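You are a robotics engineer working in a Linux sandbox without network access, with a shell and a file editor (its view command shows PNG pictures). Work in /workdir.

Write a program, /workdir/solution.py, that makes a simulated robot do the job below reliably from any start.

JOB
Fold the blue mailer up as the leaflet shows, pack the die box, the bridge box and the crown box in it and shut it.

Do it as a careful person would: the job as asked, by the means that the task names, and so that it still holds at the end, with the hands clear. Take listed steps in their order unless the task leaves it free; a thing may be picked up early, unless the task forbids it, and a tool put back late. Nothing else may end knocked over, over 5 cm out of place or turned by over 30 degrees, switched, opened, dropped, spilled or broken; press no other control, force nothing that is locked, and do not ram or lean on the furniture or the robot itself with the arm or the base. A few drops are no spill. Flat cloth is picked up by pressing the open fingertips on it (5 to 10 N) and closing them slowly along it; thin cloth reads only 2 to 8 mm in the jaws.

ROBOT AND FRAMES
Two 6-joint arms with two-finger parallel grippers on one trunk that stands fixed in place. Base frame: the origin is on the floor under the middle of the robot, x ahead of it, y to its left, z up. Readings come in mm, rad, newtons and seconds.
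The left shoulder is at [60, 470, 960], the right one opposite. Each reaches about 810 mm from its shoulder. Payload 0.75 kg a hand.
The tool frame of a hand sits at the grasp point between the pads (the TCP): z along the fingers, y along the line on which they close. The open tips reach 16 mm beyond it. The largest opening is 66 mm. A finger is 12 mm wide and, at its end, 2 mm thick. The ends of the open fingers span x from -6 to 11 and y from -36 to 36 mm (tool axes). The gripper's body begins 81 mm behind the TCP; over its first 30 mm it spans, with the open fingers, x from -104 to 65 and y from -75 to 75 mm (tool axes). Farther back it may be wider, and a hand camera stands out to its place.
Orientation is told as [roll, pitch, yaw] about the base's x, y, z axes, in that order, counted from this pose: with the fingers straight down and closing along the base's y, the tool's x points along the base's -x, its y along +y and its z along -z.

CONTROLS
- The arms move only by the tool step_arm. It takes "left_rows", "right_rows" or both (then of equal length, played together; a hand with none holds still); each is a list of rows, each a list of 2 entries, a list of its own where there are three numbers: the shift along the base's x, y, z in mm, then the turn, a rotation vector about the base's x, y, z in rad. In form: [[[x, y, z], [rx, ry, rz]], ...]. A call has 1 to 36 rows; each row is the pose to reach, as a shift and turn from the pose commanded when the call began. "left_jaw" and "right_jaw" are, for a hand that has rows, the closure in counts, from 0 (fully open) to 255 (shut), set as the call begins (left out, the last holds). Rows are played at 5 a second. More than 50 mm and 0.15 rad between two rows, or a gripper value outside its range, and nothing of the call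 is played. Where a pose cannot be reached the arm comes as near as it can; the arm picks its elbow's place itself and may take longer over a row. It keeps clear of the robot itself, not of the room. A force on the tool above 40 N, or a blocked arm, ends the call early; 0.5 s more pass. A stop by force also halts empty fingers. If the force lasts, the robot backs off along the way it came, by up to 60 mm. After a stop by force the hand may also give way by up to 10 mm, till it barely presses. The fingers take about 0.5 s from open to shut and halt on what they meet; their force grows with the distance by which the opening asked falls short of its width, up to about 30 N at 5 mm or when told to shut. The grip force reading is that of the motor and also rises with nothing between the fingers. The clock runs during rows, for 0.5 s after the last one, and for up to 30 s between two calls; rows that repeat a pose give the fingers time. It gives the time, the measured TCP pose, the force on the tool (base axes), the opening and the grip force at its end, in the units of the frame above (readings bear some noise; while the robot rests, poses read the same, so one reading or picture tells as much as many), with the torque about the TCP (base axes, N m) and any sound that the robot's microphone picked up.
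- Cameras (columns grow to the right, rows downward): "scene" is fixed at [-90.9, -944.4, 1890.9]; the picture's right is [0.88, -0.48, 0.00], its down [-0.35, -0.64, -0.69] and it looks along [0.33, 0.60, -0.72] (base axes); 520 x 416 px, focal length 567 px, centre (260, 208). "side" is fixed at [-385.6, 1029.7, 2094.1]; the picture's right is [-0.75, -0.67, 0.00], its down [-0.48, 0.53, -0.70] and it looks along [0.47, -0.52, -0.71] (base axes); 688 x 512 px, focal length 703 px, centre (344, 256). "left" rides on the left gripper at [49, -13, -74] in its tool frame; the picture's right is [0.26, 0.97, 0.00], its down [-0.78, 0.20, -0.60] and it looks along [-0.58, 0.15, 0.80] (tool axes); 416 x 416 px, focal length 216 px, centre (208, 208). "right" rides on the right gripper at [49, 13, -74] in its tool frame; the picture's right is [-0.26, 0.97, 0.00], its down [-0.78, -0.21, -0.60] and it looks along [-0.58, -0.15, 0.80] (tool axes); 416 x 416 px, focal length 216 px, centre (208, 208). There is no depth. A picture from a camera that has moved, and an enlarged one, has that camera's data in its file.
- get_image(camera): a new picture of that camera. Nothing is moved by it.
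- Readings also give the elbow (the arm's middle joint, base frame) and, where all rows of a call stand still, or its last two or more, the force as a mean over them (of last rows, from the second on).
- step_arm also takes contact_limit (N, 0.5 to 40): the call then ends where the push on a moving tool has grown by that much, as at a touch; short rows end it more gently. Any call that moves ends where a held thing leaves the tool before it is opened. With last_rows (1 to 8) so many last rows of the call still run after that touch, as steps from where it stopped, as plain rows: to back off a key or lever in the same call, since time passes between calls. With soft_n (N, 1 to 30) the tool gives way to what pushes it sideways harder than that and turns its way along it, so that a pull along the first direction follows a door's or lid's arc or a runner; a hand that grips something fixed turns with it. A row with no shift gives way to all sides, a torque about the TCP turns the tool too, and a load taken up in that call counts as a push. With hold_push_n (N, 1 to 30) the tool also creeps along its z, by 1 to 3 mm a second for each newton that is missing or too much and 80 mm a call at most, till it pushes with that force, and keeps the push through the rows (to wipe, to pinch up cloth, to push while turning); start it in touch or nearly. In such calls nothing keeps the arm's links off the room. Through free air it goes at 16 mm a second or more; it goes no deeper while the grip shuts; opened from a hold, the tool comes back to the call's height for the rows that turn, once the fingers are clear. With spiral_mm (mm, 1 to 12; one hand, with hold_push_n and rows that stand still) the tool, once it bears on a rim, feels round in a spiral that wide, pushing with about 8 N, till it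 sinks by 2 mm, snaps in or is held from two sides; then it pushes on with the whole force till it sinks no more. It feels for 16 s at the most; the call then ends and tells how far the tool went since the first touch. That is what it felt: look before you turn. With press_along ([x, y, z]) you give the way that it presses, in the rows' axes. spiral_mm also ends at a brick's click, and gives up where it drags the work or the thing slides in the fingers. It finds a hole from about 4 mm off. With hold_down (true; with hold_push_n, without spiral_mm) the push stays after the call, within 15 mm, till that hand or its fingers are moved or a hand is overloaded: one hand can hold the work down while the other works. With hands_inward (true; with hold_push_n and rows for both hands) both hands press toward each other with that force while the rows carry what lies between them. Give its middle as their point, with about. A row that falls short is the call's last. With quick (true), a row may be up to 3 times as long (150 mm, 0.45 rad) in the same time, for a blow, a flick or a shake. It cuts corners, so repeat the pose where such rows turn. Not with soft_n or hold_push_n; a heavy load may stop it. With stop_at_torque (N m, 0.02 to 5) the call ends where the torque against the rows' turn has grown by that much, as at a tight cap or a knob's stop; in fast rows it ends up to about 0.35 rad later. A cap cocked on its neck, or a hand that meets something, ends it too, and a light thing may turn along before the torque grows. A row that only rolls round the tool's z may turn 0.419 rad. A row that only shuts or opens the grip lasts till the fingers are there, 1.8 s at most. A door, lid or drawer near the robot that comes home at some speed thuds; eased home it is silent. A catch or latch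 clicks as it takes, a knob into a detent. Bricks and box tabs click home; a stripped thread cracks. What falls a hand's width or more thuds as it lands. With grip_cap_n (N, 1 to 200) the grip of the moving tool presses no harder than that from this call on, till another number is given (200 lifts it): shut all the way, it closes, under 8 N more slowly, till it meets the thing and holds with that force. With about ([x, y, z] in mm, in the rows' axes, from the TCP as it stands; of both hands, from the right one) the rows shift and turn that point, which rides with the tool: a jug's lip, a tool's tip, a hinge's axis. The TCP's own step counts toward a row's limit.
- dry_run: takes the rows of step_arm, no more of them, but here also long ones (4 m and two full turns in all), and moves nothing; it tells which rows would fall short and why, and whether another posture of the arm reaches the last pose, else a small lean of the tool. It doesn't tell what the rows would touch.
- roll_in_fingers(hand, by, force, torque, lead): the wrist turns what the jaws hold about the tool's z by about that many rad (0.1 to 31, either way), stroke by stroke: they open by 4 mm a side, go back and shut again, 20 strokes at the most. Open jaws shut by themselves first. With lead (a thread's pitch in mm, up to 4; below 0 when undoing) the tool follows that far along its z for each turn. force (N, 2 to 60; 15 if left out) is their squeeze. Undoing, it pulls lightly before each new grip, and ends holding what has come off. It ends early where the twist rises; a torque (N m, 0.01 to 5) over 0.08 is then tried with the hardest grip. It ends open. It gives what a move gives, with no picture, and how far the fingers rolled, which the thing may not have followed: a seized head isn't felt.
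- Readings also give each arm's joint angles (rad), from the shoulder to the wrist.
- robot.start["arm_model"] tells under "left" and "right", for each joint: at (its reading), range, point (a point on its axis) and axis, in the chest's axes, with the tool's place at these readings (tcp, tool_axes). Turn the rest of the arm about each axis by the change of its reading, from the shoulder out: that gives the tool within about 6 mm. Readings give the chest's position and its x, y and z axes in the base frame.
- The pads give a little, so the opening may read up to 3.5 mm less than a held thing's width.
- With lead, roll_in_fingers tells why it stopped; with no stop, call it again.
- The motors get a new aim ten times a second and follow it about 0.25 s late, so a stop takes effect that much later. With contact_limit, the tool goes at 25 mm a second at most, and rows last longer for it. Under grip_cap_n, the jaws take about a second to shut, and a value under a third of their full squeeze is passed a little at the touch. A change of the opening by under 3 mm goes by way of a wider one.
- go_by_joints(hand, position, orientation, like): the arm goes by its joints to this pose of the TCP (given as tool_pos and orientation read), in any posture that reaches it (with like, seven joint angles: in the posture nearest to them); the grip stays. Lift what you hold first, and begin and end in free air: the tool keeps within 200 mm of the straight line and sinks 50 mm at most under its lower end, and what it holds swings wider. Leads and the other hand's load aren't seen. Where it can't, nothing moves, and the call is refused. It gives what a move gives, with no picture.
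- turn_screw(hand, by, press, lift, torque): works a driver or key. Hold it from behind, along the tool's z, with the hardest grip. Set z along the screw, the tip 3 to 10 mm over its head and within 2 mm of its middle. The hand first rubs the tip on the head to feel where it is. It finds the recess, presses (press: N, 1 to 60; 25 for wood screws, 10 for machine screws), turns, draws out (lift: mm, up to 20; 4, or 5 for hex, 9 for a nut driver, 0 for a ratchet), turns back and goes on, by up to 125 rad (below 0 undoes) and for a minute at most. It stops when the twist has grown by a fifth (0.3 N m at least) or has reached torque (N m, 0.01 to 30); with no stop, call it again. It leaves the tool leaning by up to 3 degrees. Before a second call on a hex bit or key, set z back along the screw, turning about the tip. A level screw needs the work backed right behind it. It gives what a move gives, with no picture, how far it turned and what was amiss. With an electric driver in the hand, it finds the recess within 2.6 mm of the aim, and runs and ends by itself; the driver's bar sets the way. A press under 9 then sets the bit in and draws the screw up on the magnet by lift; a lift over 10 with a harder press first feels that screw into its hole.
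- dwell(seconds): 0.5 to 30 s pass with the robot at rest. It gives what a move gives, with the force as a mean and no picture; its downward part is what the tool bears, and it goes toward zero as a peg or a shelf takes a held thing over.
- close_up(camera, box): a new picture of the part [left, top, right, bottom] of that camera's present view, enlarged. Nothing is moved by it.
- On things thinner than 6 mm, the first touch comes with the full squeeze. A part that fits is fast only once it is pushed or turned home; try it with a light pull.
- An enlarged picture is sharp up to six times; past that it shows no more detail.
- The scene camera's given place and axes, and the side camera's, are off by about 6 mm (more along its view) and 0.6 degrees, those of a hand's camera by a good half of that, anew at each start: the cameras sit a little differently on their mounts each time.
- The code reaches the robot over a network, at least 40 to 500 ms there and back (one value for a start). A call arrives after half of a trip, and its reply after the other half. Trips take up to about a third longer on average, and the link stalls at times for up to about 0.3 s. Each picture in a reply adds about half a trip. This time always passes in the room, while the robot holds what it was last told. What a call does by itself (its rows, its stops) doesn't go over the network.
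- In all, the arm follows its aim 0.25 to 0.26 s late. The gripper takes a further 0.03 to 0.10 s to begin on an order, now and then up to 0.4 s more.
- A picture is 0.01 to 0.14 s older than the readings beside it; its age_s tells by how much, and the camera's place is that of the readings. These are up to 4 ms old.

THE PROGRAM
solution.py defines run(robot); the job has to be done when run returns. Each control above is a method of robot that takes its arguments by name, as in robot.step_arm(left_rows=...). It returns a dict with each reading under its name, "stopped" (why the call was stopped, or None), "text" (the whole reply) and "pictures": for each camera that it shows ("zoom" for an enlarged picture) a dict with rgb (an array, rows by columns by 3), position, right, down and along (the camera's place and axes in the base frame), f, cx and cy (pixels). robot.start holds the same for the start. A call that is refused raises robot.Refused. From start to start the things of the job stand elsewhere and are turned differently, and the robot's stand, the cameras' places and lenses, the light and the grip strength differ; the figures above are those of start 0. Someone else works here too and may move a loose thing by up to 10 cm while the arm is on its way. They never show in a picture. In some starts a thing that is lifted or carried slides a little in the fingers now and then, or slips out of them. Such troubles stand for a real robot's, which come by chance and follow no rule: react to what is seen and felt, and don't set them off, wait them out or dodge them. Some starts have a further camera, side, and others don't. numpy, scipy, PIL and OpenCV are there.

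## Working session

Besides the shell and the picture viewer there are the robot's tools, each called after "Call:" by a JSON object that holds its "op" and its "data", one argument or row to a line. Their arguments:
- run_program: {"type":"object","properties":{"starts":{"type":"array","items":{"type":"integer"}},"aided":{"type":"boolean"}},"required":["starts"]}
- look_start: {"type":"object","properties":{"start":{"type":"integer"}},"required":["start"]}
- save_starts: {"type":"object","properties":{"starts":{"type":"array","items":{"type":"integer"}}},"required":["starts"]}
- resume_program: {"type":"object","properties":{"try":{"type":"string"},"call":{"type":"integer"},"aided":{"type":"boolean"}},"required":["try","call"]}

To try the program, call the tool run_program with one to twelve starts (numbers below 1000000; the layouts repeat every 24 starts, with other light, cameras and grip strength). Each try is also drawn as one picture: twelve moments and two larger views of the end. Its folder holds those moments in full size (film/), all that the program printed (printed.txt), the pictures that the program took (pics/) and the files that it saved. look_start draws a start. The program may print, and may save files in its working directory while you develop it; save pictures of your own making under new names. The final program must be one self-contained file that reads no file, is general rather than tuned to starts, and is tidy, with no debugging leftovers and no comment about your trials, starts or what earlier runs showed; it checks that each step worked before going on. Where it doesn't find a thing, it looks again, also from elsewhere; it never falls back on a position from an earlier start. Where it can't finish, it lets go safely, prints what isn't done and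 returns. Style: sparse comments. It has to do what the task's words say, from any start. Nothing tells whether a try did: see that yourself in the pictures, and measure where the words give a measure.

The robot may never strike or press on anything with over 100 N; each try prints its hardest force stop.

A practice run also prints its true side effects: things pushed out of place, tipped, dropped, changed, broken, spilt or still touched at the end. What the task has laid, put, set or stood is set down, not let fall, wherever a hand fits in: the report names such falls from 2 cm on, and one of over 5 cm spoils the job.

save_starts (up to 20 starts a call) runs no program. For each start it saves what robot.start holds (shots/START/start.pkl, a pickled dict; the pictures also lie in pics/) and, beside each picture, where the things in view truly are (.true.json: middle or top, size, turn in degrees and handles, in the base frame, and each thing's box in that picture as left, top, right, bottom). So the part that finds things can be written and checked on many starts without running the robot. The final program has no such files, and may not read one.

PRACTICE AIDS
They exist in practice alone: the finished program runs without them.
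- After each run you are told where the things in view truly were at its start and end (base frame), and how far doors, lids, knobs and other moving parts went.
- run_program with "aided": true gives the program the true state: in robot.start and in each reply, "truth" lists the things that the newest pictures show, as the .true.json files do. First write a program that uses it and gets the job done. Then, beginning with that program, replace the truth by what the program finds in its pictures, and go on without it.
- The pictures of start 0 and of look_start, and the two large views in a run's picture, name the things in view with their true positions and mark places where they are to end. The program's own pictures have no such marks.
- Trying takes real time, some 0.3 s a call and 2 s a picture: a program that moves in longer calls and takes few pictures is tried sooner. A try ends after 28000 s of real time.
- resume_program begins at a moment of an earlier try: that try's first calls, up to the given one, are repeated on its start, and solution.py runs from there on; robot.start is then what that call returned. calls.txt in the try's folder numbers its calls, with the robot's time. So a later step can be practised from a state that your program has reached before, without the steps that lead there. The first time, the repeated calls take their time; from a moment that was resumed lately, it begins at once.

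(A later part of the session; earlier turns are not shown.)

```bash
cd /workdir && cat src/vision.py src/calib.py src/eyes.py
```

```text
# ---------------------------------------------------------------- seeing the mailer
class View:
    """A picture, its camera's pose, and how unsure that pose is (6 x 6: shift, turn)."""

    def __init__(self, picture):
        self.rgb = np.asarray(picture['rgb'])
        self.f, self.cx, self.cy = picture['f'], picture['cx'], picture['cy']
        self.p = np.array(picture['position'], float)
        axes = np.column_stack([picture['right'], picture['down'], picture['along']])
        self.R = Rotation.from_matrix(axes).as_matrix()
        self.cov = np.diag([6.0] * 3 + [0.01] * 3) ** 2
        self.height, self.width = self.rgb.shape[:2]
        r, g, b = cv2.GaussianBlur(self.rgb.astype(np.float32), (0, 0), 0.7).transpose(2, 0, 1)
        plain = (b < 1.1 * r) & (b > 0.6 * r) & (g > 45)
        ratio = np.median(b[plain] / r[plain]) if plain.sum() > 500 else 0.85
        self.blue = b - ratio * r
        self.tint = self.blue / (b + 8) * np.clip((b - 1.02 * g) / (0.12 * b + 1), 0, 1)
        self.dim = g < 0.75 * np.percentile(g, 85)
        self.cover([])

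    def cover(self, balls):
        """Marks what the arms may hide; they are given as groups of balls: centres and radius."""
        mask = np.zeros(self.tint.shape, np.uint8)
        for centres, radius in balls:
            px, c = self.project(centres)
            for centre, depth in zip(px[c[:, 2] > 15], c[c[:, 2] > 15, 2]):
                cv2.circle(mask, centre.astype(int).tolist(), int(radius * self.f / depth), 1, -1)
        self.dark = (mask & (self.tint < 0.2) & self.dim).astype(np.float32)
        self.votes = np.where(self.tint > 0.25, 1, self.dark - 1)[::2, ::2]

    def project(self, X):
        c = (X - self.p) @ self.R
        depth = np.maximum(c[..., 2], 1e-3)
        return np.stack([self.cx + self.f * c[..., 0] / depth, self.cy + self.f * c[..., 1] / depth], -1), c

    def ray(self, x, y):
        x, y = np.asarray(x, float), np.asarray(y, float)
        return np.stack([(x - self.cx) / self.f, (y - self.cy) / self.f, np.ones_like(x)], -1) @ self.R.T

    def on_plane(self, x, y, z):
        d = self.ray(x, y)
        return self.p + d * ((z - self.p[2]) / d[..., 2])[..., None]

    def within(self, px, border=2):
        return ((px[..., 0] > border) & (px[..., 0] < self.width - border)
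                & (px[..., 1] > border) & (px[..., 1] < self.height - border))

    def sample(self, image, px):
        px = (px - 0.5).astype(np.float32)
        shape = px.shape[:-1]
        px = px.reshape(shape[0], -1, 2)
        out = cv2.remap(image, px, None, cv2.INTER_LINEAR, borderMode=cv2.BORDER_REPLICATE)
        return out.reshape(shape + image.shape[2:])


def cast(frames, eye, X, own):
    """For sight lines to the points X: is another panel in front of them, is one behind."""
    Rs, ps = frames
    front = np.zeros(len(X), bool)
    behind = np.zeros(len(X), bool)
    length = np.linalg.norm(X - eye, axis=1)
    for i in range(len(NAMES)):
        e = (eye - ps[i]) @ Rs[i]
        d = (X - eye) @ Rs[i]
        t = (np.sign(e[2]) * CARD / 2 - e[2]) / np.where(np.abs(d[:, 2]) < 1e-6, 1e-6, d[:, 2])
        uv = e[:2] + d[:, :2] * t[:, None]
        gap = (t - 1) * length
        other = (own != i) & (t > 0)
        front |= other & (gap < -1.0) & _inside(i, uv, 1.0)
        behind |= other & (gap > 1.0) & _inside(i, uv, 1.5)
    return front, behind


def edges_in_view(mailer, view, frames=None):
    """The edge samples that this view should show: panel, place, pixel, outward normal, card behind."""
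    Rs, ps = frames = frames or mailer.frames()
    panel, crease = EDGES[:, 0].astype(int), EDGES[:, 5].astype(int)
    R = Rs[panel]
    X = ps[panel] + np.einsum('nij,nj->ni', R[:, :, :2], EDGES[:, 1:3])
    sight = view.p - X
    facing = (sight * R[:, :, 2]).sum(1) / np.linalg.norm(sight, axis=1)
    X = X + np.sign(facing)[:, None] * R[:, :, 2] * CARD / 2
    out = np.einsum('nij,nj->ni', R[:, :, :2], EDGES[:, 3:5])
    px, c = view.project(X)
    folded = (crease == 0) | ((np.abs(mailer.angle[crease]) > 0.8) & (facing < 0))
    keep = np.flatnonzero(folded & (np.abs(facing) > 0.12) & (c[:, 2] > 30) & view.within(px))
    front, behind = cast(frames, view.p, X[keep], panel[keep])
    keep, behind = keep[~front], behind[~front]
    X, px, out = X[keep], px[keep], out[keep]
    along = view.project(X + 0.5 * np.cross(R[keep, :, 2], out))[0] - px
    normal = along[:, ::-1] * [1, -1] / (np.linalg.norm(along, axis=1)[:, None] + 1e-9)
    normal *= np.sign(((view.project(X + 0.5 * out)[0] - px) * normal).sum(1))[:, None]
    return panel[keep], X, px, normal, behind | (crease[keep] > 0)


def find_edges(view, px, normal, either, reach):
    """Along each normal, the offset in pixels of the likeliest edge of blue card, and its strength."""
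    steps = np.arange(-reach - 3, reach + 4.0)
    line = px[:, None] + normal[:, None] * steps[:, None]
    blue, tint = view.sample(view.blue, line), view.sample(view.tint, line)
    drop = (blue[:, 2:-4] - blue[:, 4:-2]) / (np.maximum(blue[:, 1:-5], blue[:, 5:-1]) + 10)
    drop = np.where(either[:, None], np.maximum(drop, -0.7 * drop), drop)
    dark = view.sample(view.dark, line)
    good = (np.maximum(tint[:, :-6], tint[:, 1:-5]) > 0.25) & view.within(line[:, 3:-3], 1)
    good &= np.minimum(dark[:, 6:], view.sample(view.dark, line + 5 * normal[:, None])[:, 6:]) < 0.5
    peak = np.zeros_like(good)
    peak[:, 1:-1] = (drop[:, 1:-1] >= drop[:, :-2]) & (drop[:, 1:-1] > drop[:, 2:])
    score = np.minimum(drop, 0.35) * good * peak * np.exp(-0.7 * (steps[3:-3] / reach) ** 2)
    k = np.clip(score.argmax(1), 1, score.shape[1] - 2)
    n = np.arange(len(k))
    a, b, c = drop[n, k - 1], drop[n, k], drop[n, k + 1]
    offset = steps[3:-3][k] + np.clip(0.5 * (a - c) / np.minimum(a - 2 * b + c, -1e-6), -0.5, 0.5)
    return offset, np.where(score[n, k] > 0.02, np.clip((b - 0.06) / 0.16, 0, 1), 0)


def fit(mailer, views, sigma, reaches=(12, 8, 5, 3, 2, 1.5, 1.5), trust=np.ones(len(NAMES))):
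    """Moves the mailer and the views' cameras till the model's edges lie on the pictures' edges.

    sigma: how unsure shift (3), turn (3) and the creases are beforehand. reaches: search widths in mm.
    Returns how unsure they are afterwards; each view gets its cov and the share of edges found."""
    count = 5 + len(NAMES)
    size = count + 6 * len(views)
    prior = np.zeros((size, size))
    prior[:count, :count] = np.diag(1 / np.maximum(sigma, 1e-5) ** 2)
    for k, view in enumerate(views):
        at = slice(count + 6 * k, count + 6 * k + 6)
        prior[at, at] = np.linalg.inv(view.cov)
    moved = np.zeros(size)
    for reach in reaches:
        Rs, ps = frames = mailer.frames()
        axes = np.einsum('nij,nj->ni', Rs, AXIS)[1:]
        pivots = (ps + np.einsum('nij,nj->ni', Rs, PIVOT))[1:]
        rows, offsets, weights, scales, owners = [], [], [], [], []
        for k, view in enumerate(views):
            panel, X, px, normal, either = edges_in_view(mailer, view, frames)
            view.found, view.expected = np.zeros((2, len(NAMES)))
            if len(X) < 5:
                continue
            view.expected = np.bincount(panel, view.sample(view.dark, (px + 3 * normal)[:, None])[:, 0] < 0.5, len(NAMES))
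            c = view.project(X)[1]
            mm = c[:, 2] / view.f
            offset, strength = find_edges(view, px, normal, either, int(np.clip(reach / np.median(mm), 2.5, 40)))
            pull = np.column_stack([normal, -(normal * c[:, :2]).sum(1) / c[:, 2]]) @ view.R.T
            J = np.zeros((len(X), size))
            J[:, :3], J[:, 3:6] = pull, np.cross(X - mailer.p, pull)
            J[:, 6:count] = np.einsum('nji,ni->nj', np.cross(axes, X[:, None] - pivots), pull) * MOVES[panel, 1:]
            J[:, count + 6 * k:count + 6 * k + 6] = -np.hstack([pull, np.cross(X - view.p, pull)])
            rows.append(J)
            offsets.append(offset * mm)
            weights.append(trust[panel] * strength / (1.2 ** 2 + mm ** 2))
            scales.append(np.maximum(0.4 * reach, 0.8 * mm))
            owners.append((view, panel, strength))
        if not rows:
            return np.asarray(sigma)
        J, offset, weight, scale = map(np.concatenate, (rows, offsets, weights, scales))
        step = np.zeros(size)
        for _ in range(4):
            robust = 1 / (1 + ((offset - J @ step) / scale) ** 2) ** 2
            Jw = J * (weight * robust)[:, None]
            H = Jw.T @ J + prior
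            step = np.linalg.solve(H, Jw.T @ offset - prior @ moved)
        moved += step
        mailer.p, mailer.R = mailer.p + step[:3], turn(step[3:6]) @ mailer.R
        mailer.angle[1:] += step[6:count]
        for k, view in enumerate(views):
            s = step[count + 6 * k:count + 6 * k + 6]
            view.p, view.R = view.p + s[:3], turn(s[3:]) @ view.R
        for view, panel, strength in owners:
            view.found = np.bincount(panel, (strength > 0.3) * (robust[:len(panel)] > 0.2), len(NAMES))
            robust = robust[len(panel):]
    cov = np.linalg.inv(H)
    for k, view in enumerate(views):
        view.cov_after = cov[count + 6 * k:count + 6 * k + 6, count + 6 * k:count + 6 * k + 6]
    return np.sqrt(np.diag(cov)[:count])


def agreement(mailer, views):
    """How well the model explains the pictures: edges where it has them, and blue all over its silhouette."""
    Rs, ps = frames = mailer.frames()
    total = 0
    for view in views:
        _, X, px, normal, either = edges_in_view(mailer, view, frames)
        if len(X) < 5:
            continue
        mm = np.linalg.norm(mailer.p - view.p) / view.f
        offset, strength = find_edges(view, px, normal, either, int(max(3, 3 / mm)))
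        total += (strength * np.exp(-0.5 * (offset * mm) ** 2 / (1.5 ** 2 + mm ** 2))).sum()
        total -= 0.25 * (view.sample(view.dark, px[:, None]) < 0.5).sum()
        shape = np.zeros(view.votes.shape, np.uint8)
        for R, p, outline in zip(Rs, ps, OUTLINE):
            corners, c = view.project(p + outline @ R[:, :2].T)
            if c[:, 2].min() > 10:
                cv2.fillPoly(shape, [np.round(4 * corners - 4).astype(np.int32)], 1, shift=3)
        total += (view.votes * shape).sum() * (2 * mm) ** 2 / 80
    return total


def estimate(mailer, views, sigma):
    """Like fit, but creases that are very unsure are first tried over their whole range."""
    loose = np.r_[False, sigma[6:] > 0.07]
    fit(mailer, [copy.copy(view) for view in views], np.where(np.r_[[False] * 5, loose], 0, sigma),
        trust=1.0 - MOVES[:, loose].any(1))
    expected = mailer.angle.copy()
    for i in np.tile(np.flatnonzero(loose), 1 + (loose.sum() > 1)):
        offsets = np.arange(-3 * sigma[5 + i], 3 * sigma[5 + i], 0.05)
        offsets = offsets[expected[i] + offsets > -0.15]
        scores = []
        for offset in offsets:
            mailer.angle[i] = expected[i] + offset
            scores.append(agreement(mailer, views) - 1.5 * (offset / sigma[5 + i]) ** 2)
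        mailer.angle[i] = expected[i] + offsets[np.argmax(scores)]
    return fit(mailer, views, np.minimum(sigma, np.r_[3, 3, 3, np.full(len(NAMES) + 2, 0.04)]), reaches=(4, 3, 2, 1.5))


def unsure(shift=0.0, yaw=0.0, lift=0.0, tilt=0.0, creases=0.0, **named):
    """The sigma for fit, from mm and degrees."""
    sigma = np.r_[shift, shift, lift, np.radians([tilt, tilt, yaw]), np.full(len(NAMES) - 1, np.radians(creases))]
    for i, name in enumerate(NAMES):
        kind = name if isinstance(name, str) else name[0]
        if kind in named:
            sigma[5 + i] = np.radians(named[kind])
    return sigma


def locate(mailer, views, yaws, scale=4.0):
    """Searches the whole table for the mailer's silhouette; gives the best match and how well it matches."""
    xs, ys = np.arange(-100, 1000, scale), np.arange(-600, 900, scale)
    grid = np.stack(np.broadcast_arrays(xs[:, None], ys, TABLE + CARD), -1)
    maps = []
    for view in views:
        px, c = view.project(grid)
        seen = view.within(px) & (c[..., 2] > 30)
        px = np.clip(px, -5, 2000)
        blue, hidden = view.sample(view.tint, px) > 0.25, view.sample(view.dark, px) > 0.5
        maps.append((seen * np.where(blue, 1, np.where(hidden, -0.1, -1))).astype(np.float32))
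    half, best = int(330 / scale), (-1, mailer)
    for yaw in yaws:
        trial = mailer.copy()
        trial.R = turn([0, 0, yaw])
        Rs, ps = trial.frames()
        score, area = 0, 0
        for view, seen in zip(views, maps):
            shape = np.zeros((2 * half + 1, 2 * half + 1), np.uint8)
            for R, p, outline in zip(Rs, ps, OUTLINE):
                d = p + outline @ R[:, :2].T - view.p
                flat = view.p + d * ((TABLE + CARD - view.p[2]) / np.minimum(d[:, 2:], -20)) - trial.p
                cv2.fillConvexPoly(shape, np.round(flat[:, 1::-1] / scale + half).astype(np.int32), 1)
            rim = cv2.dilate(shape, np.ones((9, 9), np.uint8)) - shape
            score = score + cv2.filter2D(seen, -1, shape.astype(np.float32), borderType=cv2.BORDER_CONSTANT)
            score = score - cv2.filter2D(np.maximum(seen, 0), -1, rim.astype(np.float32), borderType=cv2.BORDER_CONSTANT)
            area += int(shape.sum())
        i, j = np.unravel_index(score.argmax(), score.shape)
        if score[i, j] / area > best[0]:
            trial.p = np.array([xs[i], ys[j], TABLE + CARD / 2])
            best = score[i, j] / area, trial
    return best[1], best[0]




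def share_found(views):
    return sum(view.found.sum() for view in views) / (sum(view.expected.sum() for view in views) + 30)
# ---------------------------------------------------------------- calibration
def _finger_edges():
    """Points on the outline of the open fingers, and the way that their edges run, in tool axes."""
    points, ways = [], []
    for s in (1, -1):
        for start, way, steps in (((-1.67, 32.85, 16), (1, 0, 0), np.linspace(1.5, 8.2, 6)),
                                  ((-1.67, 32.85, 16), (-0.359, 0.097, -1), np.linspace(2, 30, 8)),
                                  ((8.05, 35.03, 16), (0.199, 0.434, -1), np.linspace(2, 30, 8))):
            points += [(start + t * np.array(way)) * [1, s, 1] for t in steps]
            ways += [unit(way) * [1, s, 1]] * len(steps)
    return np.array(points), np.array(ways)


FINGER_POINTS, FINGER_WAYS = _finger_edges()
MOUNT_SIGMA = np.array([4.0] * 3 + [0.005] * 3)
OFFSET_SIGMA = np.array([0.01] * 3 + [0.06] * 3)


def mounted(place, mount):
    return place[0] + mount[:3], turn(mount[3:]) @ place[1]


def finger_errors(views, place):
    """Finds the fingers' outline in a hand's pictures; gives a function from the mount to the misfit."""
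    eye = copy.copy(views[0])
    grey = cv2.GaussianBlur(np.max([v.rgb.max(2) for v in views], 0).astype(np.float32), (0, 0), 0.6)
    light = np.minimum(grey, 3 * np.percentile(grey, 10) + 40)

    def outline(mount):
        eye.p, eye.R = mounted(place, mount)
        px = eye.project(FINGER_POINTS)[0]
        along = eye.project(FINGER_POINTS + 0.1 * FINGER_WAYS)[0] - px
        normal = along[:, ::-1] * [1, -1] / np.linalg.norm(along, axis=1)[:, None]
        inward = eye.project(FINGER_POINTS * [0, 0, 1] + np.sign(FINGER_POINTS) * [0, 36, 0] + [3, 0, -12])[0] - px
        top = np.tile(np.arange(22) >= 14, 2)
        return px, normal * -np.sign(np.where(top, normal[:, 1], (normal * inward).sum(1)))[:, None]

    def misfit(mount):
        px, normal = outline(mount)
        return ((px - seen) * normal).sum(1) / 1.0

    mount = np.zeros(6)
    for reach in (22, 12, 6, 3, 2):
        px, normal = outline(mount)
        steps = np.arange(-reach - 1, reach + 1.1, 0.25)
        profile = eye.sample(light if reach > 3 else grey, px[:, None] + normal[:, None] * steps[:, None])
        rise = profile[:, 8:] - profile[:, :-8]
        rise = np.maximum(rise - 0.7 * rise.max(1, keepdims=True), 0) + 1e-9
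        seen = px + normal * (rise @ steps[4:-4] / rise.sum(1))[:, None]
        mount = least_squares(lambda m: np.r_[misfit(m), m / MOUNT_SIGMA], mount, x_scale=MOUNT_SIGMA, loss='soft_l1').x
    return misfit, mount


def adjust(arms, mailer, shots, fingers):
    """Finds the joints' offsets, the cameras' mounts and the blank's place that explain the shots best.

    A shot is an arm, its joint readings, its camera's nominal place and a view fitted to the blank."""
    roots = [np.linalg.cholesky(np.linalg.inv(view.cov_after + np.diag([0.5] * 3 + [0.002] * 3) ** 2)).T
             for *_, view in shots]
    sigma = np.r_[np.tile(np.r_[OFFSET_SIGMA, MOUNT_SIGMA], 2), 30, 30, 0.1]

    def errors(x):
        own = dict(zip(arms, x[:24].reshape(2, 12)))
        W, shift = turn([0, 0, x[26]]), np.r_[x[24:26], 0]
        out = [x / sigma] + [fingers[arm](own[arm][6:]) for arm in fingers]
        for (arm, q, place, view), root in zip(shots, roots):
            p, R = arm.tool(q + own[arm][:6])
            cp, cR = mounted(place, own[arm][6:])
            out.append(root @ np.r_[mailer.p + shift + W @ (view.p - mailer.p) - p - R @ cp, rotvec(W @ view.R @ (R @ cR).T)])
        return np.concatenate(out)

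    start = np.r_[np.concatenate([np.r_[arm.offset, arm.mount] for arm in arms]), 0, 0, 0]
    best = least_squares(errors, start, x_scale=sigma, loss='soft_l1', f_scale=1.5)
    for arm, x in zip(arms, best.x[:24].reshape(2, 12)):
        arm.offset, arm.mount = x[:6], x[6:]
    mailer.p, mailer.R = mailer.p + np.r_[best.x[24:26], 0], turn([0, 0, best.x[26]]) @ mailer.R
    return np.sqrt((best.fun[-6 * len(shots):].reshape(-1, 6) ** 2).mean(1))


# ---------------------------------------------------------------- looking
GAZE = unit([-0.4, 0, 0.92])
EYE = np.array([46.0, 0, -90])


def bearing(vector):
    return np.degrees(np.arctan2(vector[1], vector[0]))


class Watcher(Body):
    """The robot with its cameras and what it knows of the mailer."""

    def __init__(self, robot):
        super().__init__(robot)
        self.fixed = {name: View(picture) for name, picture in robot.start['pictures'].items()
                      if name in ('scene', 'side')}
        self.trusted = set()
        self.mailer = Mailer(380, 200, 0)

    def hand_view(self, arm):
        picture = self.call('get_image', camera=arm.name)['pictures'][arm.name]
        view = View(picture)
        view.place = arm.camera(picture)
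        p, R = arm.tool(arm.q + arm.offset)
        cp, cR = mounted(view.place, arm.mount)
        view.p, view.R = p + R @ cp, R @ cR
        view.cov = np.diag([0.7] * 3 + [0.003] * 3) ** 2
        view.cover(self.left.balls() + self.right.balls())
        return view

    def fixed_view(self, name, centre=None, radius=None):
        """A fixed camera's picture, whole or enlarged round a point."""
        known = self.fixed[name]
        if centre is None:
            view = View(self.call('get_image', camera=name)['pictures'][name])
        else:
            px, c = known.project(centre)
            size = np.array([known.width, known.height])
            half = min(radius * known.f / c[2] / known.height, 0.5) * size
            px = np.clip(px, half, size - half)
            box = [int(k) for k in (*(px - half), *(px + half))]
            view = View(self.call('close_up', camera=name, box=box)['pictures']['zoom'])
        view.p, view.R = known.p.copy(), known.R.copy()
        view.cov = np.diag([1.0] * 3 + [0.0005] * 3) ** 2
        view.cover(self.left.balls() + self.right.balls())
        return view

    def viewpoint(self, arm, R, target, distance):
        """A pose with these axes from which the hand's camera sees the target, drawn back till it is in reach."""
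        p = target - R @ (EYE + GAZE * distance)
        while arm.joints(p, R)[2] < 0.55:
            p = p + 10 * unit(arm.shoulder + [150, 0, -50] - p)
        return p, R

    def park(self, *arms):
        self.move({arm: [self.parking(arm)] for arm in arms})

    def parking(self, arm):
        return np.array([350, 70 + 480 * arm.side, 930.0]), pointing(-70 * arm.side)

    def find_blank(self):
        for arm in self.arms:
            self.jump(arm, *self.parking(arm))
        self.move({arm: [arm.aim] for arm in self.arms}, jaws={arm: OPEN for arm in self.arms})
        for y in (None, 400, 250):
            if y:
                self.move({self.left: [((300, y, 1020), pointing(-40))]})
            for views in ([self.fixed_view(name) for name in self.fixed], [self.hand_view(self.left)]):
                self.mailer, score = locate(self.mailer, views, np.radians(np.arange(-180, 180, 6)))
                if score > 0.45:
                    return
        raise Trouble('the blank was not found')

    def align(self, view, shift, twist):
        """Corrects a poorly known camera by the flat blank; tells whether enough of that was seen."""
        m = self.mailer
        seen, _ = locate(m, [view], m.yaw + np.radians([-8, -4, 0, 4, 8]))
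        if np.linalg.norm(seen.p - m.p) < 130:
            spin = turn([0, 0, m.yaw - seen.yaw])
            view.p, view.R = m.p + spin @ (view.p - seen.p), spin @ view.R
        view.cov = np.diag([shift] * 3 + [twist] * 3) ** 2
        fit(m, [view], unsure(), reaches=(25, 20, 15, 12, 8, 5, 3, 2, 1.5, 1.5))
        return view.found.sum() > max(100, 0.45 * view.expected.sum())

    def calibrate(self):
        """Pictures of the flat blank from several poses tell where hands and cameras truly are."""
        poses = {self.left: [(-70, 90, 0), (-90, 55, -100), (-110, 75, 0), (-30, 70, 60), (0, 90, 0)],
                 self.right: [(70, 90, 0), (70, 58, 100), (90, 75, 20), (60, 60, -80), (40, 85, 0)]}
        for attempt in range(3):
            shots, views = [], {arm: [] for arm in self.arms}
            for k in range(5):
                self.move({arm: [self.viewpoint(arm, pointing(*poses[arm][k]),
                                                self.mailer.p + [40, 90 * arm.side, 0], 250 + 30 * attempt)]
                           for arm in self.arms}, rest=1)
                for arm in self.arms:
                    view = self.hand_view(arm)
                    views[arm].append(view)
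                    if self.align(view, 25, 0.06):
                        shots.append((arm, arm.q, view.place, view))
            fingers = {}
            for arm in self.arms:
                fingers[arm], arm.mount = finger_errors(views[arm], views[arm][0].place)
            misfit = adjust(self.arms, self.mailer, shots, fingers) if shots else []
            good = [shot[0] for shot, error in zip(shots, misfit) if error < 2]
            print('calibration misfit', np.round(misfit, 1))
            if min(good.count(arm) for arm in self.arms) >= 4:
                break
            self.find_blank()
        else:
            raise Trouble('the arms could not be calibrated')

    def calibrate_fixed(self):
        for name, known in self.fixed.items():
            view = self.fixed_view(name, self.mailer.at(70, 0, 0), 270)
            if self.align(view, 20, 0.02):
                known.p, known.R = view.p, view.R
                self.trusted.add(name)
```

```bash
cd /workdir && cat src/x_dev.py src/e13.py src/e14.py src/e15.py mk.py mock.py t12.py t14.py t17.py; python t10.py 2>/dev/null | head -40
```

```text
import pickle
from PIL import Image
np.set_printoptions(precision=1, suppress=True, linewidth=200)
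class Dev:
    n = 0
    calls = 0
    def call(self, control, **a):
        r = super().call(control, **a)
        self.calls += 1
        if 'truth' in r:
            self.now = {t['name']: t for t in r['truth']}
            self.T = {**(self.T if control in ('get_image', 'close_up') else {}), **self.now} if control in ('get_image', 'close_up') else {}
        if 't' in r: self.t = r['t']
        if 'left_tool_pos' in r: self.last = r
        if r.get('stopped') or 'click' in r.get('text', '') or 'thud' in r.get('text', '') or 'sound' in r:
            print('   !!', r.get('stopped'), r.get('sound'), [l for l in r['text'].split('\n') if 'click' in l or 'thud' in l][:2])
        return r
    whys = []; T = {}
    def saw(self, m, views):
        T = self.T; t = T.get('blue mailer'); ab = lambda n: n[:2] if isinstance(n, str) else 'rl'[n[1] > 0] + ''.join(w[0] for w in n[0].split('_'))
        out = []
        for n in NAMES[1:]:
            k = T.get(self.true_name(n), {}).get('now')
            if abs(m[n] - self.said.get(n, 0)) > 4 or k is not None and abs(k - m[n]) > 3.5:
                out.append(f"{ab(n)}={m[n]:.0f}" + (f"({k:.0f})" if k is not None and abs(k - m[n]) > 2 else '?' if k is None and T else ''))
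                self.said = {**self.said, n: m[n]}
        print(f"  saw z{self.n} #{self.calls} t{self.t:.0f} {m.p[:2]} {np.degrees(m.yaw):.1f}", f"e{(m.p - t['centre'])} {np.degrees(m.yaw) - t['yaw'] - 90:.1f}" if t else '', f"{share_found(views):.2f}", *out)
        pickle.dump(dict(tag='look', truth=T, before=self.mailer.__dict__, mailer=m.copy().__dict__, arms=[(a.q, a.offset, a.width) for a in self.arms],
                         views={k: {j: x for j, x in v.__dict__.items() if j not in ('blue', 'tint', 'dark', 'dim', 'votes')} for k, v in enumerate(views)}), open(f'v{self.n:02d}.pkl', 'wb'))
        ims = []
        for v in views:
            im = v.rgb.copy()
            for p in edges_in_view(m, v)[2][::2]: cv2.circle(im, np.round(p - .5).astype(int).tolist(), 1, (255, 255, 0), -1)
            ims.append(cv2.resize(im, (v.width * 416 // v.height, 416)))
        self.keep(np.hstack(ims), 'look')
    said = {}
    def hindrance(self, arm, poses, width, touch=(), alone=False, margin=4, mailer=None):
        why = super().hindrance(arm, poses, width, touch, alone, margin, mailer)
        if why == 'the card' and len(poses) == 1 and mailer:
            out = []
            for n in NAMES:
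                c = mailer.cloud([k for k in NAMES if k != n]); r = c[c[:, 2] > TABLE + 5]
                out.append((body_gap(c, *poses[0][:2]) - 2, 'body', str(n)))
                if n not in touch: out.append((finger_gap(r, *poses[0][:2], width), 'finger', str(n)))
            why = ' '.join(min(out)[1:])
        return why
    def why(self, why, poses): self.whys = self.whys + [why]
    def chosen(self, arm, poses, stance, gap):
        m = self.mailer; f = lambda v: np.round(v @ m.R, 2).tolist()
        print(f"     {arm.name} z{f(poses[0][1][:, 2])}>{f(poses[-1][1][:, 2])} x{poses[0][1][:, 0] @ m.R} other at{m.local(stance[0])} z{f(stance[1][:, 2])} gap {gap:.0f}")
    def arrange(self, *a):
        self.whys = []
        try: return super().arrange(*a)
        except Trouble:
            import collections; print('      ', collections.Counter(self.whys)); raise
    probing = True
    def probe(self, tag, arm, name, width):
        if not self.probing: return
        self.call('get_image', camera=arm.name); R = arm.R; m = self.mailer
        y = R[:, 1] * np.sign(R[:, 1] @ -self.outward(name)); now = getattr(self, 'now', {})
        print(f" {tag} tip{m.local(arm.p - width / 2 * y - sole(R))} e{(arm.p - arm.aim[0]) @ m.R} a={now.get(self.true_name(name), {}).get('now')} c{now.get('blue mailer', {}).get('centre')} w{arm.width}")
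    def probe_all(self, arm, m):
        if not self.probing: return
        v = self.fixed_view('side', m.at(20, 0, 50), 260); self.keep(v.rgb, 'p')
        self.ang(f"  e{(arm.p - arm.aim[0]) @ m.R} w{arm.width}", 2.5)
    def show(self, tag='', *arms):
        print(f'{tag} #{self.calls} t{self.t:.0f}', *[f"{a.name[0]} at{self.mailer.local(a.p)} e{(a.p - a.aim[0]) @ self.mailer.R} F{np.round(np.array(self.last[a.name + '_ft_force']) @ self.mailer.R)} w{a.width}" for a in arms or self.arms])
    def ang(self, tag='', thr=0.9):
        now = getattr(self, 'now', {})
        m = now.get('blue mailer', {})
        ab = lambda n: ''.join(w[0] for w in n.split()[2:]) + ('' if len(n.split()) > 3 else n.split()[-1][1:])
        print('  ', tag, m.get('centre'), m.get('yaw'), m.get('tilt'), ' '.join(f"{ab(n)}={t['now']:.0f}" for n, t in sorted(now.items()) if 'now' in t and abs(t['now']) > thr))
    def snap(self, tag, centre=None, radius=200, cams=None):
        for name in cams or self.fixed:
            v = self.fixed_view(name, self.mailer.at(20, 0, 50) if centre is None else centre, radius) if name in self.fixed else self.hand_view(getattr(self, name))
            self.keep(v.rgb, f'{tag}_{name}')
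            self.ang(tag + ' ' + name)
    def keep(self, rgb, name):
        Image.fromarray(rgb).save(f'z{self.n:02d}_{name}.png'); self.n += 1
    def store(self, tag):
        self.snapshots = getattr(self, 'snapshots', {})
        for v in self.fixed.values():
            for k in ('rgb', 'blue', 'tint', 'dark', 'dim', 'votes'): v.__dict__.pop(k, None)
        d = {k: v for k, v in self.__dict__.items() if k not in ('robot', 'snapshots', 'arms', 'left', 'right', 'fixed', 'mailer', 'last', 'now')}
        d.update(_arms=[a.__dict__ for a in self.arms], _fixed={k: v.__dict__ for k, v in self.fixed.items()}, _mailer=self.mailer.__dict__)
        pickle.dump(d, open(f'state_{tag}.pkl', 'wb'))
        print(f'== state {tag} after call {self.calls}, t {self.t:.0f}')
    def restore(self, robot, blob):
        import base64, zlib
        d = pickle.loads(zlib.decompress(base64.b64decode(blob)))
        def make(cls, dd):
            o = cls.__new__(cls); o.__dict__.update(dd); return o
        self.left, self.right = self.arms = [make(Arm, a) for a in d.pop('_arms')]
        self.fixed = {k: make(View, v) for k, v in d.pop('_fixed').items()}
        self.mailer = make(Mailer, d.pop('_mailer'))
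        self.__dict__.update(d); self.robot = robot; self.last = robot.start
        return self
    TRUE = {'front': 'front wall', 'back': 'back wall', 'lid': 'lid', 'tuck': 'tuck flap', 'front_ear': 'front ear', 'back_ear': 'back ear', 'wing': 'lid wing', 'outer': 'outer wall', 'top': 'wall top', 'inner': 'inner wall'}
    def true_name(self, n):
        return 'blue mailer ' + (self.TRUE[n] if isinstance(n, str) else ('left ' if n[1] > 0 else 'right ') + self.TRUE[n[0]])
    def peek(self, tag, centre=None, radius=220, hands=None, save=True, expect=None, keep=False):
        m = self.mailer.copy() if keep else self.mailer; T = {}; views = {}
        for name in list(self.fixed) + [a.name for a in (self.arms if hands is None else hands)]:
            views[name] = self.fixed_view(name, m.at(30, 0, 50) if centre is None else centre, radius) if name in self.fixed else self.hand_view(getattr(self, name))
            T.update(self.now)
        self.now = T; before = m.copy()
        for n in NAMES[1:]:
            t = T.get(self.true_name(n))
            if t: m[n] = t['now']
        t = T.get('blue mailer')
        if t:
            if not hasattr(self, 'bias'): self.bias = (m.p - t['centre'], m.yaw - np.radians(t['yaw']))
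            m.p, m.R = np.r_[(t['centre'] + self.bias[0])[:2], 741.5], turn([0, 0, np.radians(t['yaw']) + self.bias[1]])
        if save:
            pickle.dump(dict(tag=tag, truth=T, before=before.__dict__, mailer=m.copy().__dict__, arms=[(a.q, a.offset, a.width) for a in self.arms],
                             views={k: {j: x for j, x in v.__dict__.items() if j not in ('blue', 'tint', 'dark', 'dim', 'votes')} for k, v in views.items()}), open(f'v{self.n:02d}_{tag}.pkl', 'wb'))
            H = 416
            self.keep(np.hstack([cv2.resize(v.rgb, (v.width * H // v.height, H)) for v in views.values()]), tag)
        if not keep: fit(m, list(views.values()), unsure(1.5, 0.7, creases=0.5), reaches=(4, 3, 2, 1.5))
        self.ang(tag); self.T = T
class X(Dev, Folder): pass
def run(robot):
    b = X.__new__(X).restore(robot, BLOB); L, R = b.arms; er = ('back_ear', -1)
    b.sweep(L, 'front', -121.5, 30, (15, 20, 10, 5), [(45, -60), (40, -75), (30, -110)], most=149); b.peek('sweep', expect={'front': 72})
    b.store('front')
    if b.mailer['front'] < 60: return
    for s in (1, -1):
        b.twist_ear(L, s, [(10, -195)]); b.peek('twist', expect={('front_ear', s): 78})
    b.store('twisted')
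    steps = b.break_right(L, 36); b.carry(L, steps[::-1]); b.unpinch(L); b.peek('tip', expect={er: 30, HANDLE: 60}); b.store('right')
    b.sweep(L, er, 95, -137.3, (10, 5, 0, -10), [(15, -125), (0, -120), (-25, -130), (-20, -195)]); b.peek('sweep', expect={er: 86})
    b.stand_back(R); b.peek('end', expect={('outer', -1): 9}); b.store('ears')
class X(Dev, Folder): pass
def run(robot):
    b = X.__new__(X).restore(robot, BLOB); L, R = b.arms; o = 'outer', -1
    b.probing = False; b.T = {}; b.mailer['wing', -1] = 20
    b.break_back(L, [(-10, -45), (-15, -30), (0, -20)], 370, 120, 0.17); b.look(L, {"back": 30, HANDLE: 62}); b.store('half')
    b.raise_back(L, 370, 120, 0.17); b.look(R, {'back': 88, 'lid': 2}); b.store('back')
    b.probing = not hasattr(robot, 'cmd')
    b.roll(R, -1, None); b.store('rolled')
class X(Dev, Folder): pass
def run(robot):
    b = X.__new__(X).restore(robot, BLOB); L, R = b.arms; o, t, i = [(k, -1) for k in ('outer', 'top', 'inner')]
    b.probing = not hasattr(robot, 'cmd'); b.T = {}; b.mailer['wing', -1] = 20
    b.hook(R, -1, None); b.look(R, {o: 20, t: 30, i: 13}); b.store('hooked'); b.probing = False
    b.break_back(L, [(-10, -45), (-15, -30), (0, -20)], 370, 120, 0.17); b.look(L, {"back": 30, HANDLE: 62}); b.store('half')
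    up = b.raise_back(L); b.look(R, {'back': 70, 'lid': 7}); b.store('back')
    b.roll(R, -1, None); b.store('rolled')
    b.move({L: [(*up[:2], -3 * UP)]}, speed=50); b.peek('up', hands=[R], keep=True)
    b.grip(R, 0, grip_cap_n=6); b.mailer = up[2].folded({o: 90, t: 90, i: 90}); b.let_go(L, 0); b.unpinch(L); b.show('sq', R); b.peek('free', keep=True); b.store('squeezed')
import sys,base64,zlib,os
# mk.py exp [state.pkl] : builds solution.py for an experiment
parts=[p for p in ['head','model','vision','arm','calib','eyes','boxes','job'] if os.path.exists(f'src/{p}.py')]
s=''.join(open(f'src/{p}.py').read().rstrip('\n')+'\n\n\n' for p in parts+['x_dev',sys.argv[1]])
if len(sys.argv)>2: s+='BLOB = %r\n'%base64.b64encode(zlib.compress(open(sys.argv[2],'rb').read())).decode()
else: s+='BLOB = None\n'
open('solution.py','w').write(s); compile(s,'s','exec')
# kinematic mock: python mock.py  -> runs solution.py with a perfect robot; reports limits, keep-outs, hand clearances
import numpy as np, pickle, sys, os, io, contextlib
src=open('solution.py').read(); G={'__name__':'sol'}; exec(compile(src,'solution.py','exec'),G)
from scipy.spatial.transform import Rotation
turn=G['turn']; TD=G['TOOL_DOWN']
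def hand_points(w):
    P=[]
    for s in (1,-1):
        for z in (0,10,20,35,50,68):
            for x in (-1,0,1):
                for y in (w/2+.1*z, w/2+2.2+.43*z): P.append((x*(5+.345*z),s*y,-z))
    for y in np.linspace(-78,78,7):
        for x in (-22,22):
            for z in (97,127): P.append((x,y,-z))
    for y in (-20,20):
        for z in (82,110): P.append((62,y,-z))
        for z in (116,161):
            for x in (-58,-108): P.append((x,y,-z))
    for z in (160,200,240):
        for x in (-30,30):
            for y in (-30,30): P.append((x,y,-z))
    return np.array(P,float)
class Mock:
    class Refused(Exception): pass
    def __init__(s): s.start=pickle.load(open('shots/22/start.pkl','rb')); s.t=0; s.b=None; s.cmd={}; s.w={'left':66,'right':66}; s.said=set()
    def warn(s,k,m):
        key=(k,s.b.calls)
        if key not in s.said: s.said.add(key); print('   MOCK call',s.b.calls+1,m)
    def q(s,arm,pose):
        return arm.joints(pose[0]+pose[1]@G['TIP'],pose[1])+arm.offset
    def check(s):
        pts={}
        for a in s.b.arms:
            q=a.goal if a.force.any() else s.q(a,s.cmd.get(a.name,a.sent)); p,R=a.pose(q); pts[a]=P=p+hand_points(s.w[a.name])@R.T
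            if (q<a.LOW-.04).any() or (q>a.HIGH+.04).any(): s.warn('lim'+a.name,f'{a.name} joint limit {q.round(2)}')
            pr,Rr=a.tool(q); Pr=pr+(hand_points(66)+G['TIP'])@Rr.T
            if ((Pr[:,0]<205)&(Pr[:,2]<848)).any(): s.warn('plat'+a.name,f'{a.name} platform {p.round()}')
            n=len(hand_points(0))-(7*4+12+12)
            if P[n:,2].min()<742: s.warn('tab'+a.name,f'{a.name} body on table {P[n:,2].min():.0f}')
            m=s.b.mailer; Rs,ps=m.frames()
            for i,name in enumerate(G['NAMES']):
                l=(P[n:]-ps[i])@Rs[i]
                if ((abs(l[:,2])<5)&G['_inside'](i,l[:,:2],5)).any(): s.warn('hit'+a.name+str(name),f'{a.name} body near {name}')
        d=np.linalg.norm(pts[s.b.left][:,None]-pts[s.b.right],axis=2).min()
        if d<22: s.warn('hands',f'hands {d:.0f} apart')
    def reply(s):
        r={'stopped':None,'text':'','t':s.t}
        for a in s.b.arms:
            q=s.q(a,s.cmd.get(a.name,a.sent)) if s.raw.get(a.name) else a.goal; k=-a.side; p,R=a.tool(q)
            r.update({a.name+'_joint angles':np.insert(q*[k,1,1,k,1,k],2,0),a.name+'_grip_width':s.w[a.name],a.name+'_tool_pos':p,a.name+'_orientation':Rotation.from_matrix(R@TD).as_euler('xyz'),a.name+'_ft_force':np.zeros(3),a.name+'_ft_torque':np.zeros(3),a.name+'_grasp_force':0})
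        return r
    def step_arm(s,**k):
        s.raw={}; base={a.name:a.sent for a in s.b.arms}
        for n in s.w:
            if n+'_jaw' in k: s.w[n]=float(np.interp(k[n+"_jaw"],[0,40,80,160,200,240,255],[66,56,45,25,14,4,1.8]))
        for i in range(max(len(k.get(n+'_rows',[])) for n in s.w)):
            for n in s.w:
                if n+'_rows' in k: d,r=k[n+'_rows'][i]; s.cmd[n]=(base[n][0]+d,turn(r)@base[n][1])
            s.check(); s.t+=.2
        s.t+=.8; return s.reply()
    def go_by_joints(s,hand,position,orientation,like):
        s.cmd[hand]=(np.array(position),Rotation.from_euler('xyz',orientation).as_matrix()@TD); s.raw={hand:1}; s.t+=3; return s.reply()
    def get_image(s,camera): return {}
    def dwell(s,seconds): s.raw={}; s.t+=seconds; return s.reply()
robot=Mock()
restore=G['Dev'].restore
def r2(self,rb,blob):
    restore(self,rb,blob); robot.b=self; robot.w={a.name:a.width for a in self.arms}; return self
G['Dev'].restore=r2
def peek(self,tag,*a,expect=None,**k):
    for n,v in (expect or {}).items(): self.mailer[n]=v
    print('  peek',tag,'t',round(robot.t))
G['Dev'].probing=False; G['Dev'].peek=peek; G['Dev'].store=lambda *a:None; G['Dev'].snap=lambda *a,**k:None
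def look(self,arm,moved=None,shift=6):
    self.mailer=self.mailer.folded(moved or {})
    if arm: self.overlook(arm)
    print('  look t',round(robot.t)); return self.mailer
G['Dev'].look=look
G['run'](robot)
import pickle, numpy as np
src=open('solution.py').read(); G={'__name__':'sol'}; exec(compile(src,'solution.py','exec'),G); G.pop('__name__'); globals().update(G)
class Rb: start=pickle.load(open('shots/22/start.pkl','rb'))
b=X.__new__(X).restore(Rb,BLOB); L,R=b.arms
exec(open('t12.py').read())
m0=b.mailer.folded({('outer',-1):8,('top',-1):0,('inner',-1):0})
for x,y in ((370,120),(370,160),(370,200),(400,180),(340,200)):
 for yaw in (10,0,-10,-20,-30,-45):
  m=m0.copy(); m.p[:2]=x,y; m.R=turn([0,0,np.radians(yaw)]); b.mailer=m
  states=b.between({}, {'back': 92, 'lid': 7}, 4); out=[]
  for name,spot in (('lid',(165,-72)),('lid',(190,-72)),('lid',(215,-60))):
    for h in range(90,181,15):
      for roll in (0,180):
        g=flatwise(h,roll); poses=[(s.on(name,*spot), s.frames()[0][INDEX[name]]@g) for s in states]
        if R.room(poses)<0: continue
        why=[b.hindrance(R,[p],6,[name,('wing',-1),'tuck'],alone=True,mailer=s) for p,s in zip(poses,states)]
        if not any(why): out.append(f'{spot[0]}/{h}/{roll}')
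  print(x,y,yaw,*out)
__name__='x'; exec(open('t13.py').read())
f,n=sys.argv[1],eval(sys.argv[2])
d,views,m,m0=load(f); a0=m[n]
if 'v20_back' in f: m['back']=31
ims=[]
for k,v in views.items():
    votes=v.votes; r=[];e=[]
    for a in np.arange(-30,31,5)+a0:
        t=m.folded({n:a}); v.votes=0*votes; x=agreement(t,[v]); v.votes=votes; e.append(x); r.append(agreement(t,[v])-x)
    print(k,np.round(np.array(e)-e[6]),np.round(np.array(r)-r[6]))
    ims.append(cv2.resize((votes*127+127).astype(np.uint8),(votes.shape[1]*416//votes.shape[0],416),interpolation=0))
Image.fromarray(np.hstack(ims)).save('o.png')
```

View /workdir/start0/pics/000_scene.png

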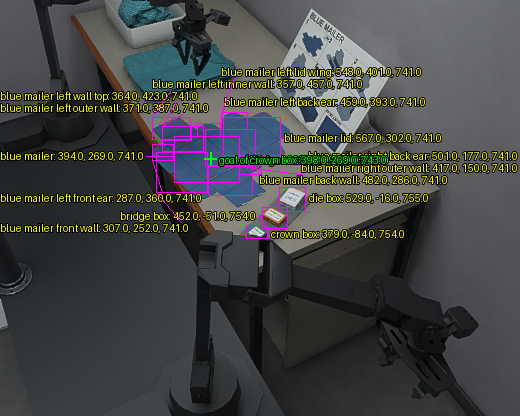

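```bash
cd /workdir && ls runs | tr '\n' ' '; grep -l dwell runs/*/calls.txt; for r in 041 042 043 044; do for d in runs/${r}_*; do echo "== $d"; grep -n -i -E "!!|fro|fwal|a=1[0-9][0-9]|fw" $d/printed.txt | cut -c1-230 | head -24; done; done
```

```text
003_start8 004_start10 005_start14 006_start0 007_start16 008_start16 009_start16 010_start16 011_start16 012_start16 013_start16 013_start22 013_start4 014_start22 015_start0 015_start22 015_start4 016_start1 016_start4 017_start22 018_start22 019_start22 020_start22 021_start22 022_start22 023_start22 024_start22 025_start22 026_start22 027_start22 028_start22 029_start22 030_start22 031_start22 032_start22 033_start22 034_start22 035_start22 036_start22 037_start22 038_start22 039_start22 040_start22 041_start22 042_start22 043_start22 044_start22 045_start22 046_start22 047_start22 048_start22 049_start22 050_start22 051_start22 052_start22 053_start22 runs/004_start10/calls.txt
runs/005_start14/calls.txt
runs/011_start16/calls.txt
runs/012_start16/calls.txt
runs/015_start0/calls.txt
runs/015_start22/calls.txt
runs/015_start4/calls.txt
runs/029_start22/calls.txt
== runs/041_start22
3:     e[-0.3  1.3 -1.1] w1.8 [376.0, 185.0, 778.0] -99.0 40 fw=39 lbe=50
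4:     e[-1.6  2.  -1. ] w1.8 [388.0, 183.0, 754.0] -99.0 12 fw=12 lbe=50
7:  File "<frozen runpy>", line 203, in _run_module_as_main
8:  File "<frozen runpy>", line 88, in _run_code
12:    b.break_front(L); b.let_go(R, 50); b.peek('tip', expect={'front': 25, HANDLE: 86}); b.store('tipped')
14:  File "solution.py", line 1080, in break_front
== runs/042_start22
14:== state front after call 153, t 265
== runs/043_start22
2:     e[ 0.3  0.4 -0.7] w2.0 [375.0, 186.0, 779.0] -99.0 41 fw=40 lbe=50
3:     e[-1.1  0.9  0.3] w2.0 [387.0, 184.0, 755.0] -99.0 13 fw=13 lbe=50
5:   tip [389.0, 184.0, 742.0] -99.0 0 fw=9 lbe=66
12:   sweep [402.0, 180.0, 742.0] -103.0 0 fw=14 lbe=66
13:== state front after call 148, t 249
== runs/044_start22
8:     e[ 0.6  2.  -1.7] w2.2 [365.0, 189.0, 790.0] -98.0 53 fw=51 lbe=49
9:     e[-0.2  2.1 -0.6] w2.2 [390.0, 185.0, 742.0] -99.0 0 fw=25 lbe=50
10:   tip [390.0, 185.0, 742.0] -99.0 0 fw=25 lbe=66
14: 133.07138889501957 tip[-32.4  26.6  33.7] e[-4.1 -3.6  1.2] a=114.4 c[397.0, 183.0, 741.0] w30.2
15:   !! stopped in row 5 (left hand): the force on the tool passed its limit at 40 N (the readings are from after the stop); the commanded pose is now the measured one None []
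17:  File "<frozen runpy>", line 203, in _run_module_as_main
18:  File "<frozen runpy>", line 88, in _run_code
22:    b.sweep(L, 'front', -121.5, 30, (15, 20, 10, 5), [(45, -60), (40, -75), (0, -195)]); b.peek('sweep', expect={'front': 86})
32:<run_path>.Trouble: a move was cut short: stopped in row 5 (left hand): the force on the tool passed its limit at 40 N (the readings are from after the stop); the commanded pose is now the measured one
```

```bash
cd /workdir && ls runs/044_start22 runs/044_start22/film; cat runs/044_start22/printed.txt | sed -n 11,16p; for r in 011 012; do echo == $r; cut -c1-200 runs/${r}_start16/printed.txt | tail -28; done; sed -n 1,30p runs/045_start22/printed.txt | cut -c1-200
```

```text
runs/044_start22:
calls.txt
film
film.png
pics
printed.txt
solution.py
state_tipped.pkl
v09_tip.pkl
z07_p.png
z08_p.png
z09_tip.png

runs/044_start22/film:
00_191s.png
01_191s.png
02_215s.png
03_215s.png
04_228s.png
05_228s.png
06_241s.png
07_241s.png
08_256s.png
09_256s.png
10_263s.png
11_263s.png
== state tipped after call 130, t 239
     left z[0.08, -0.5, -0.86]>[0.08, -0.5, -0.86] x[-0.  -0.9  0.5] other at[ 45.  -60.    4.4] z[0.02, 0.57, -0.82] gap 39
 73.07138889501957 tip[-85.6  26.9  36.4] e[-10.7  -3.5  -3.7] a=53.1 c[397.0, 183.0, 741.0] w30.6
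 133.07138889501957 tip[-32.4  26.6  33.7] e[-4.1 -3.6  1.2] a=114.4 c[397.0, 183.0, 741.0] w30.2
   !! stopped in row 5 (left hand): the force on the tool passed its limit at 40 N (the readings are from after the stop); the commanded pose is now the measured one None []
Traceback (most recent call last):
== 011
tip [ -1.9 213.2  37.8]
held tip [  0.6 211.4  35.7]     [348.0, 76.0, 741.0] -103.0 0 liw=24 lwt=10
rel tip [  0.4 219.6  16.9]     [348.0, 75.0, 741.0] -103.0 0 liw=15 lwt=2
3s tip [  0.4 219.9  15.9]     [348.0, 75.0, 741.0] -103.0 0 liw=14 lwt=2
held tip [  4.  172.1  60.6]     [348.0, 72.0, 741.0] -104.0 0 liw=75
rel tip [  4.  215.8  20.7]     [348.0, 72.0, 741.0] -104.0 0 liw=22 lwt=-2
3s tip [  3.9 216.1  19.6]     [348.0, 72.0, 741.0] -104.0 0 liw=22 lwt=-2
held tip [  0.  135.   59.7]     [348.0, 74.0, 741.0] -103.0 0 liw=109 lwt=2
rel tip [  0.6 216.6  20. ]     [348.0, 73.0, 741.0] -103.0 0 liw=23 lwt=-3
3s tip [  0.6 216.9  19.3]     [348.0, 73.0, 741.0] -103.0 0 liw=22 lwt=-4
held tip [ -5.7 114.5  39.9]     [347.0, 74.0, 741.0] -103.0 0 liw=131 lwt=8
rel tip [-10.6 190.2  17.3]     [348.0, 74.0, 741.0] -103.0 0 liw=69 lwt=1
3s tip [ -9.8 190.8  17.1]     [348.0, 75.0, 741.0] -103.0 0 liw=69 lwt=1
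== 012
held tip [ -1.4 167.   26.6]     [348.0, 75.0, 741.0] -103.0 0 liw=79 low=2 lwt=2
rel tip [ -1.4 200.3  28.1]     [348.0, 75.0, 741.0] -103.0 0 liw=69 lwt=1
3s tip [ -0.3 200.7  28.6]     [348.0, 75.0, 741.0] -103.0 0 liw=69 lwt=1
held tip [  1.9 153.7  28.4]     [348.0, 75.0, 741.0] -103.0 0 liw=104 low=2 lwt=5
rel tip [ -0.2 199.7  29.4]     [348.0, 75.0, 741.0] -103.0 0 liw=69 lwt=1
3s tip [ -0.2 199.8  29.8]     [348.0, 75.0, 741.0] -103.0 0 liw=69 lwt=1
held tip [  1.8 141.8  29.5]     [348.0, 75.0, 741.0] -103.0 0 liw=121 low=5 lwt=7
rel tip [  1.6 199.   30.8]     [348.0, 75.0, 741.0] -103.0 0 liw=69 lwt=1
3s tip [  1.4 199.5  31.1]     [348.0, 75.0, 741.0] -103.0 0 liw=69 lwt=1
held tip [  1.7 128.5  30.3]     [348.0, 75.0, 741.0] -103.0 0 liw=134 low=3 lwt=8
rel tip [  1.4 200.3  30.4]     [348.0, 75.0, 741.0] -103.0 0 liw=72 lwt=1
3s tip [  1.2 200.5  30.4]     [348.0, 76.0, 741.0] -103.0 0 liw=72 lwt=1
20s tip [  0.4 201.   31. ]     [348.0, 76.0, 741.0] -103.0 0 liw=72 lwt=1
held tip [  2.  128.5  14.1]     [348.0, 76.0, 741.0] -103.0 0 liw=154 lwt=8
rel tip [  1.8 201.3  28.9]     [348.0, 76.0, 741.0] -103.0 0 liw=81 lwt=1
3s tip [  1.4 201.4  29.2]     [348.0, 76.0, 741.0] -103.0 0 liw=81 lwt=1
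     left z[0.08, -0.5, -0.86]>[0.08, -0.5, -0.86] x[-0.  -0.9  0.5] other at[ 45.  -60.    7.4] z[0.02, 0.57, -0.82] gap 36
 61.07138889501957 tip[-99.5  28.9  30.3] e[-12.2  -1.4  -4.3] a=37.7 c[397.0, 184.0, 741.0] w30.6
 121.07138889501957 tip[-41.8  26.9  38.1] e[-6.2 -3.4  0.4] a=94.3 c[400.0, 184.0, 741.0] w30.3
 149.0 tip[-23.4  26.4  25. ] e[-3.  -3.8  1.5] a=129.9 c[400.0, 184.0, 741.0] w30.1
   sweep [400.0, 184.0, 741.0] -104.0 0 fw=69
== state front after call 144, t 266
     left z[0.03, -0.0, -1.0]>[0.03, 0.0, -1.0] x[-0. -1. -0.] other at[  10.  -195.     3.6] z[0.13, 0.4, -0.91] gap 89
     e[ 0.4 -0.2  0.8] w1.9 [400.0, 186.0, 742.0] -105.0 0 fw=87 lbe=66 lfe=156
     e[-0.2 -0.3 -0.1] w1.9 [400.0, 186.0, 742.0] -105.0 0 fw=88 lbe=66 lfe=79
   twist [400.0, 186.0, 742.0] -105.0 0 fw=69 lbe=66 lfe=78
     left z[0.03, -0.26, -0.97]>[0.13, 0.24, -0.96] x[ 0.   1.  -0.3] other at[  10.  -195.     5.3] z[-0.03, 0.77, -0.64] gap 36
     e[ 1.5 -1.2  1.3] w2.6 [401.0, 188.0, 741.0] -105.0 0 fw=85 lbe=66 lfe=78 rfe=152
     e[ 0.1 -0.2  1.7] w1.8 [401.0, 188.0, 742.0] -105.0 0 fw=87 lbe=66 lfe=78 rfe=80
   twist [401.0, 188.0, 742.0] -105.0 0 fw=69 lbe=66 lfe=78 rfe=80
== state twisted after call 179, t 342
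     left z[-0.34, -0.6, -0.72]>[0.15, 0.38, -0.91] x[-0.9  0.2  0.3] other at[  15.  -125.     3.6] z[0.12, 0.41, -0.91] gap 27
     e[ 10.4  15.2 -25.4] w3.2 [398.0, 157.0, 830.0] -107.0 45 bw=26 lbe=70 lfe=78 rbe=8 rfe=80 row=20 rwt=25
     e[-0.2  0.2  1.4] w1.9 [399.0, 188.0, 741.0] -105.0 0 lbe=50 rfe=80 rwt=10
   tip [399.0, 188.0, 742.0] -105.0 0 bw=6 lbe=66 rbe=1 rfe=80 rwt=10
== state right after call 200, t 387
     left z[0.17, 0.09, -0.98]>[0.17, 0.09, -0.98] x[-1.   0.  -0.2] other at[ -25.  -130.     7.4] z[0.45, 0.35, -0.82] gap 36
 63 tip[  90.3 -108.8   27.5] e[-0.5 -0.7  0.2] a=0.3 c[401.0, 190.0, 742.0] w30.0
 135 tip[ 93.  -64.6  25. ] e[ 0.2  0.1 -0.9] a=0.3 c[401.0, 190.0, 742.0] w30.0
 176 tip[ 94.4 -55.1   7.3] e[-0.2 -0.2  0.3] a=0.3 c[401.0, 190.0, 742.0] w30.0
   sweep [401.0, 190.0, 742.0] -106.0 0 bw=6 fw=69 lbe=66 rfe=80 rwt=10
   end [402.0, 191.0, 745.0] -106.0 3 bw=6 fw=69 lbe=66 rfe=80 row=4 rwt=10
== state ears after call 221, t 428
```

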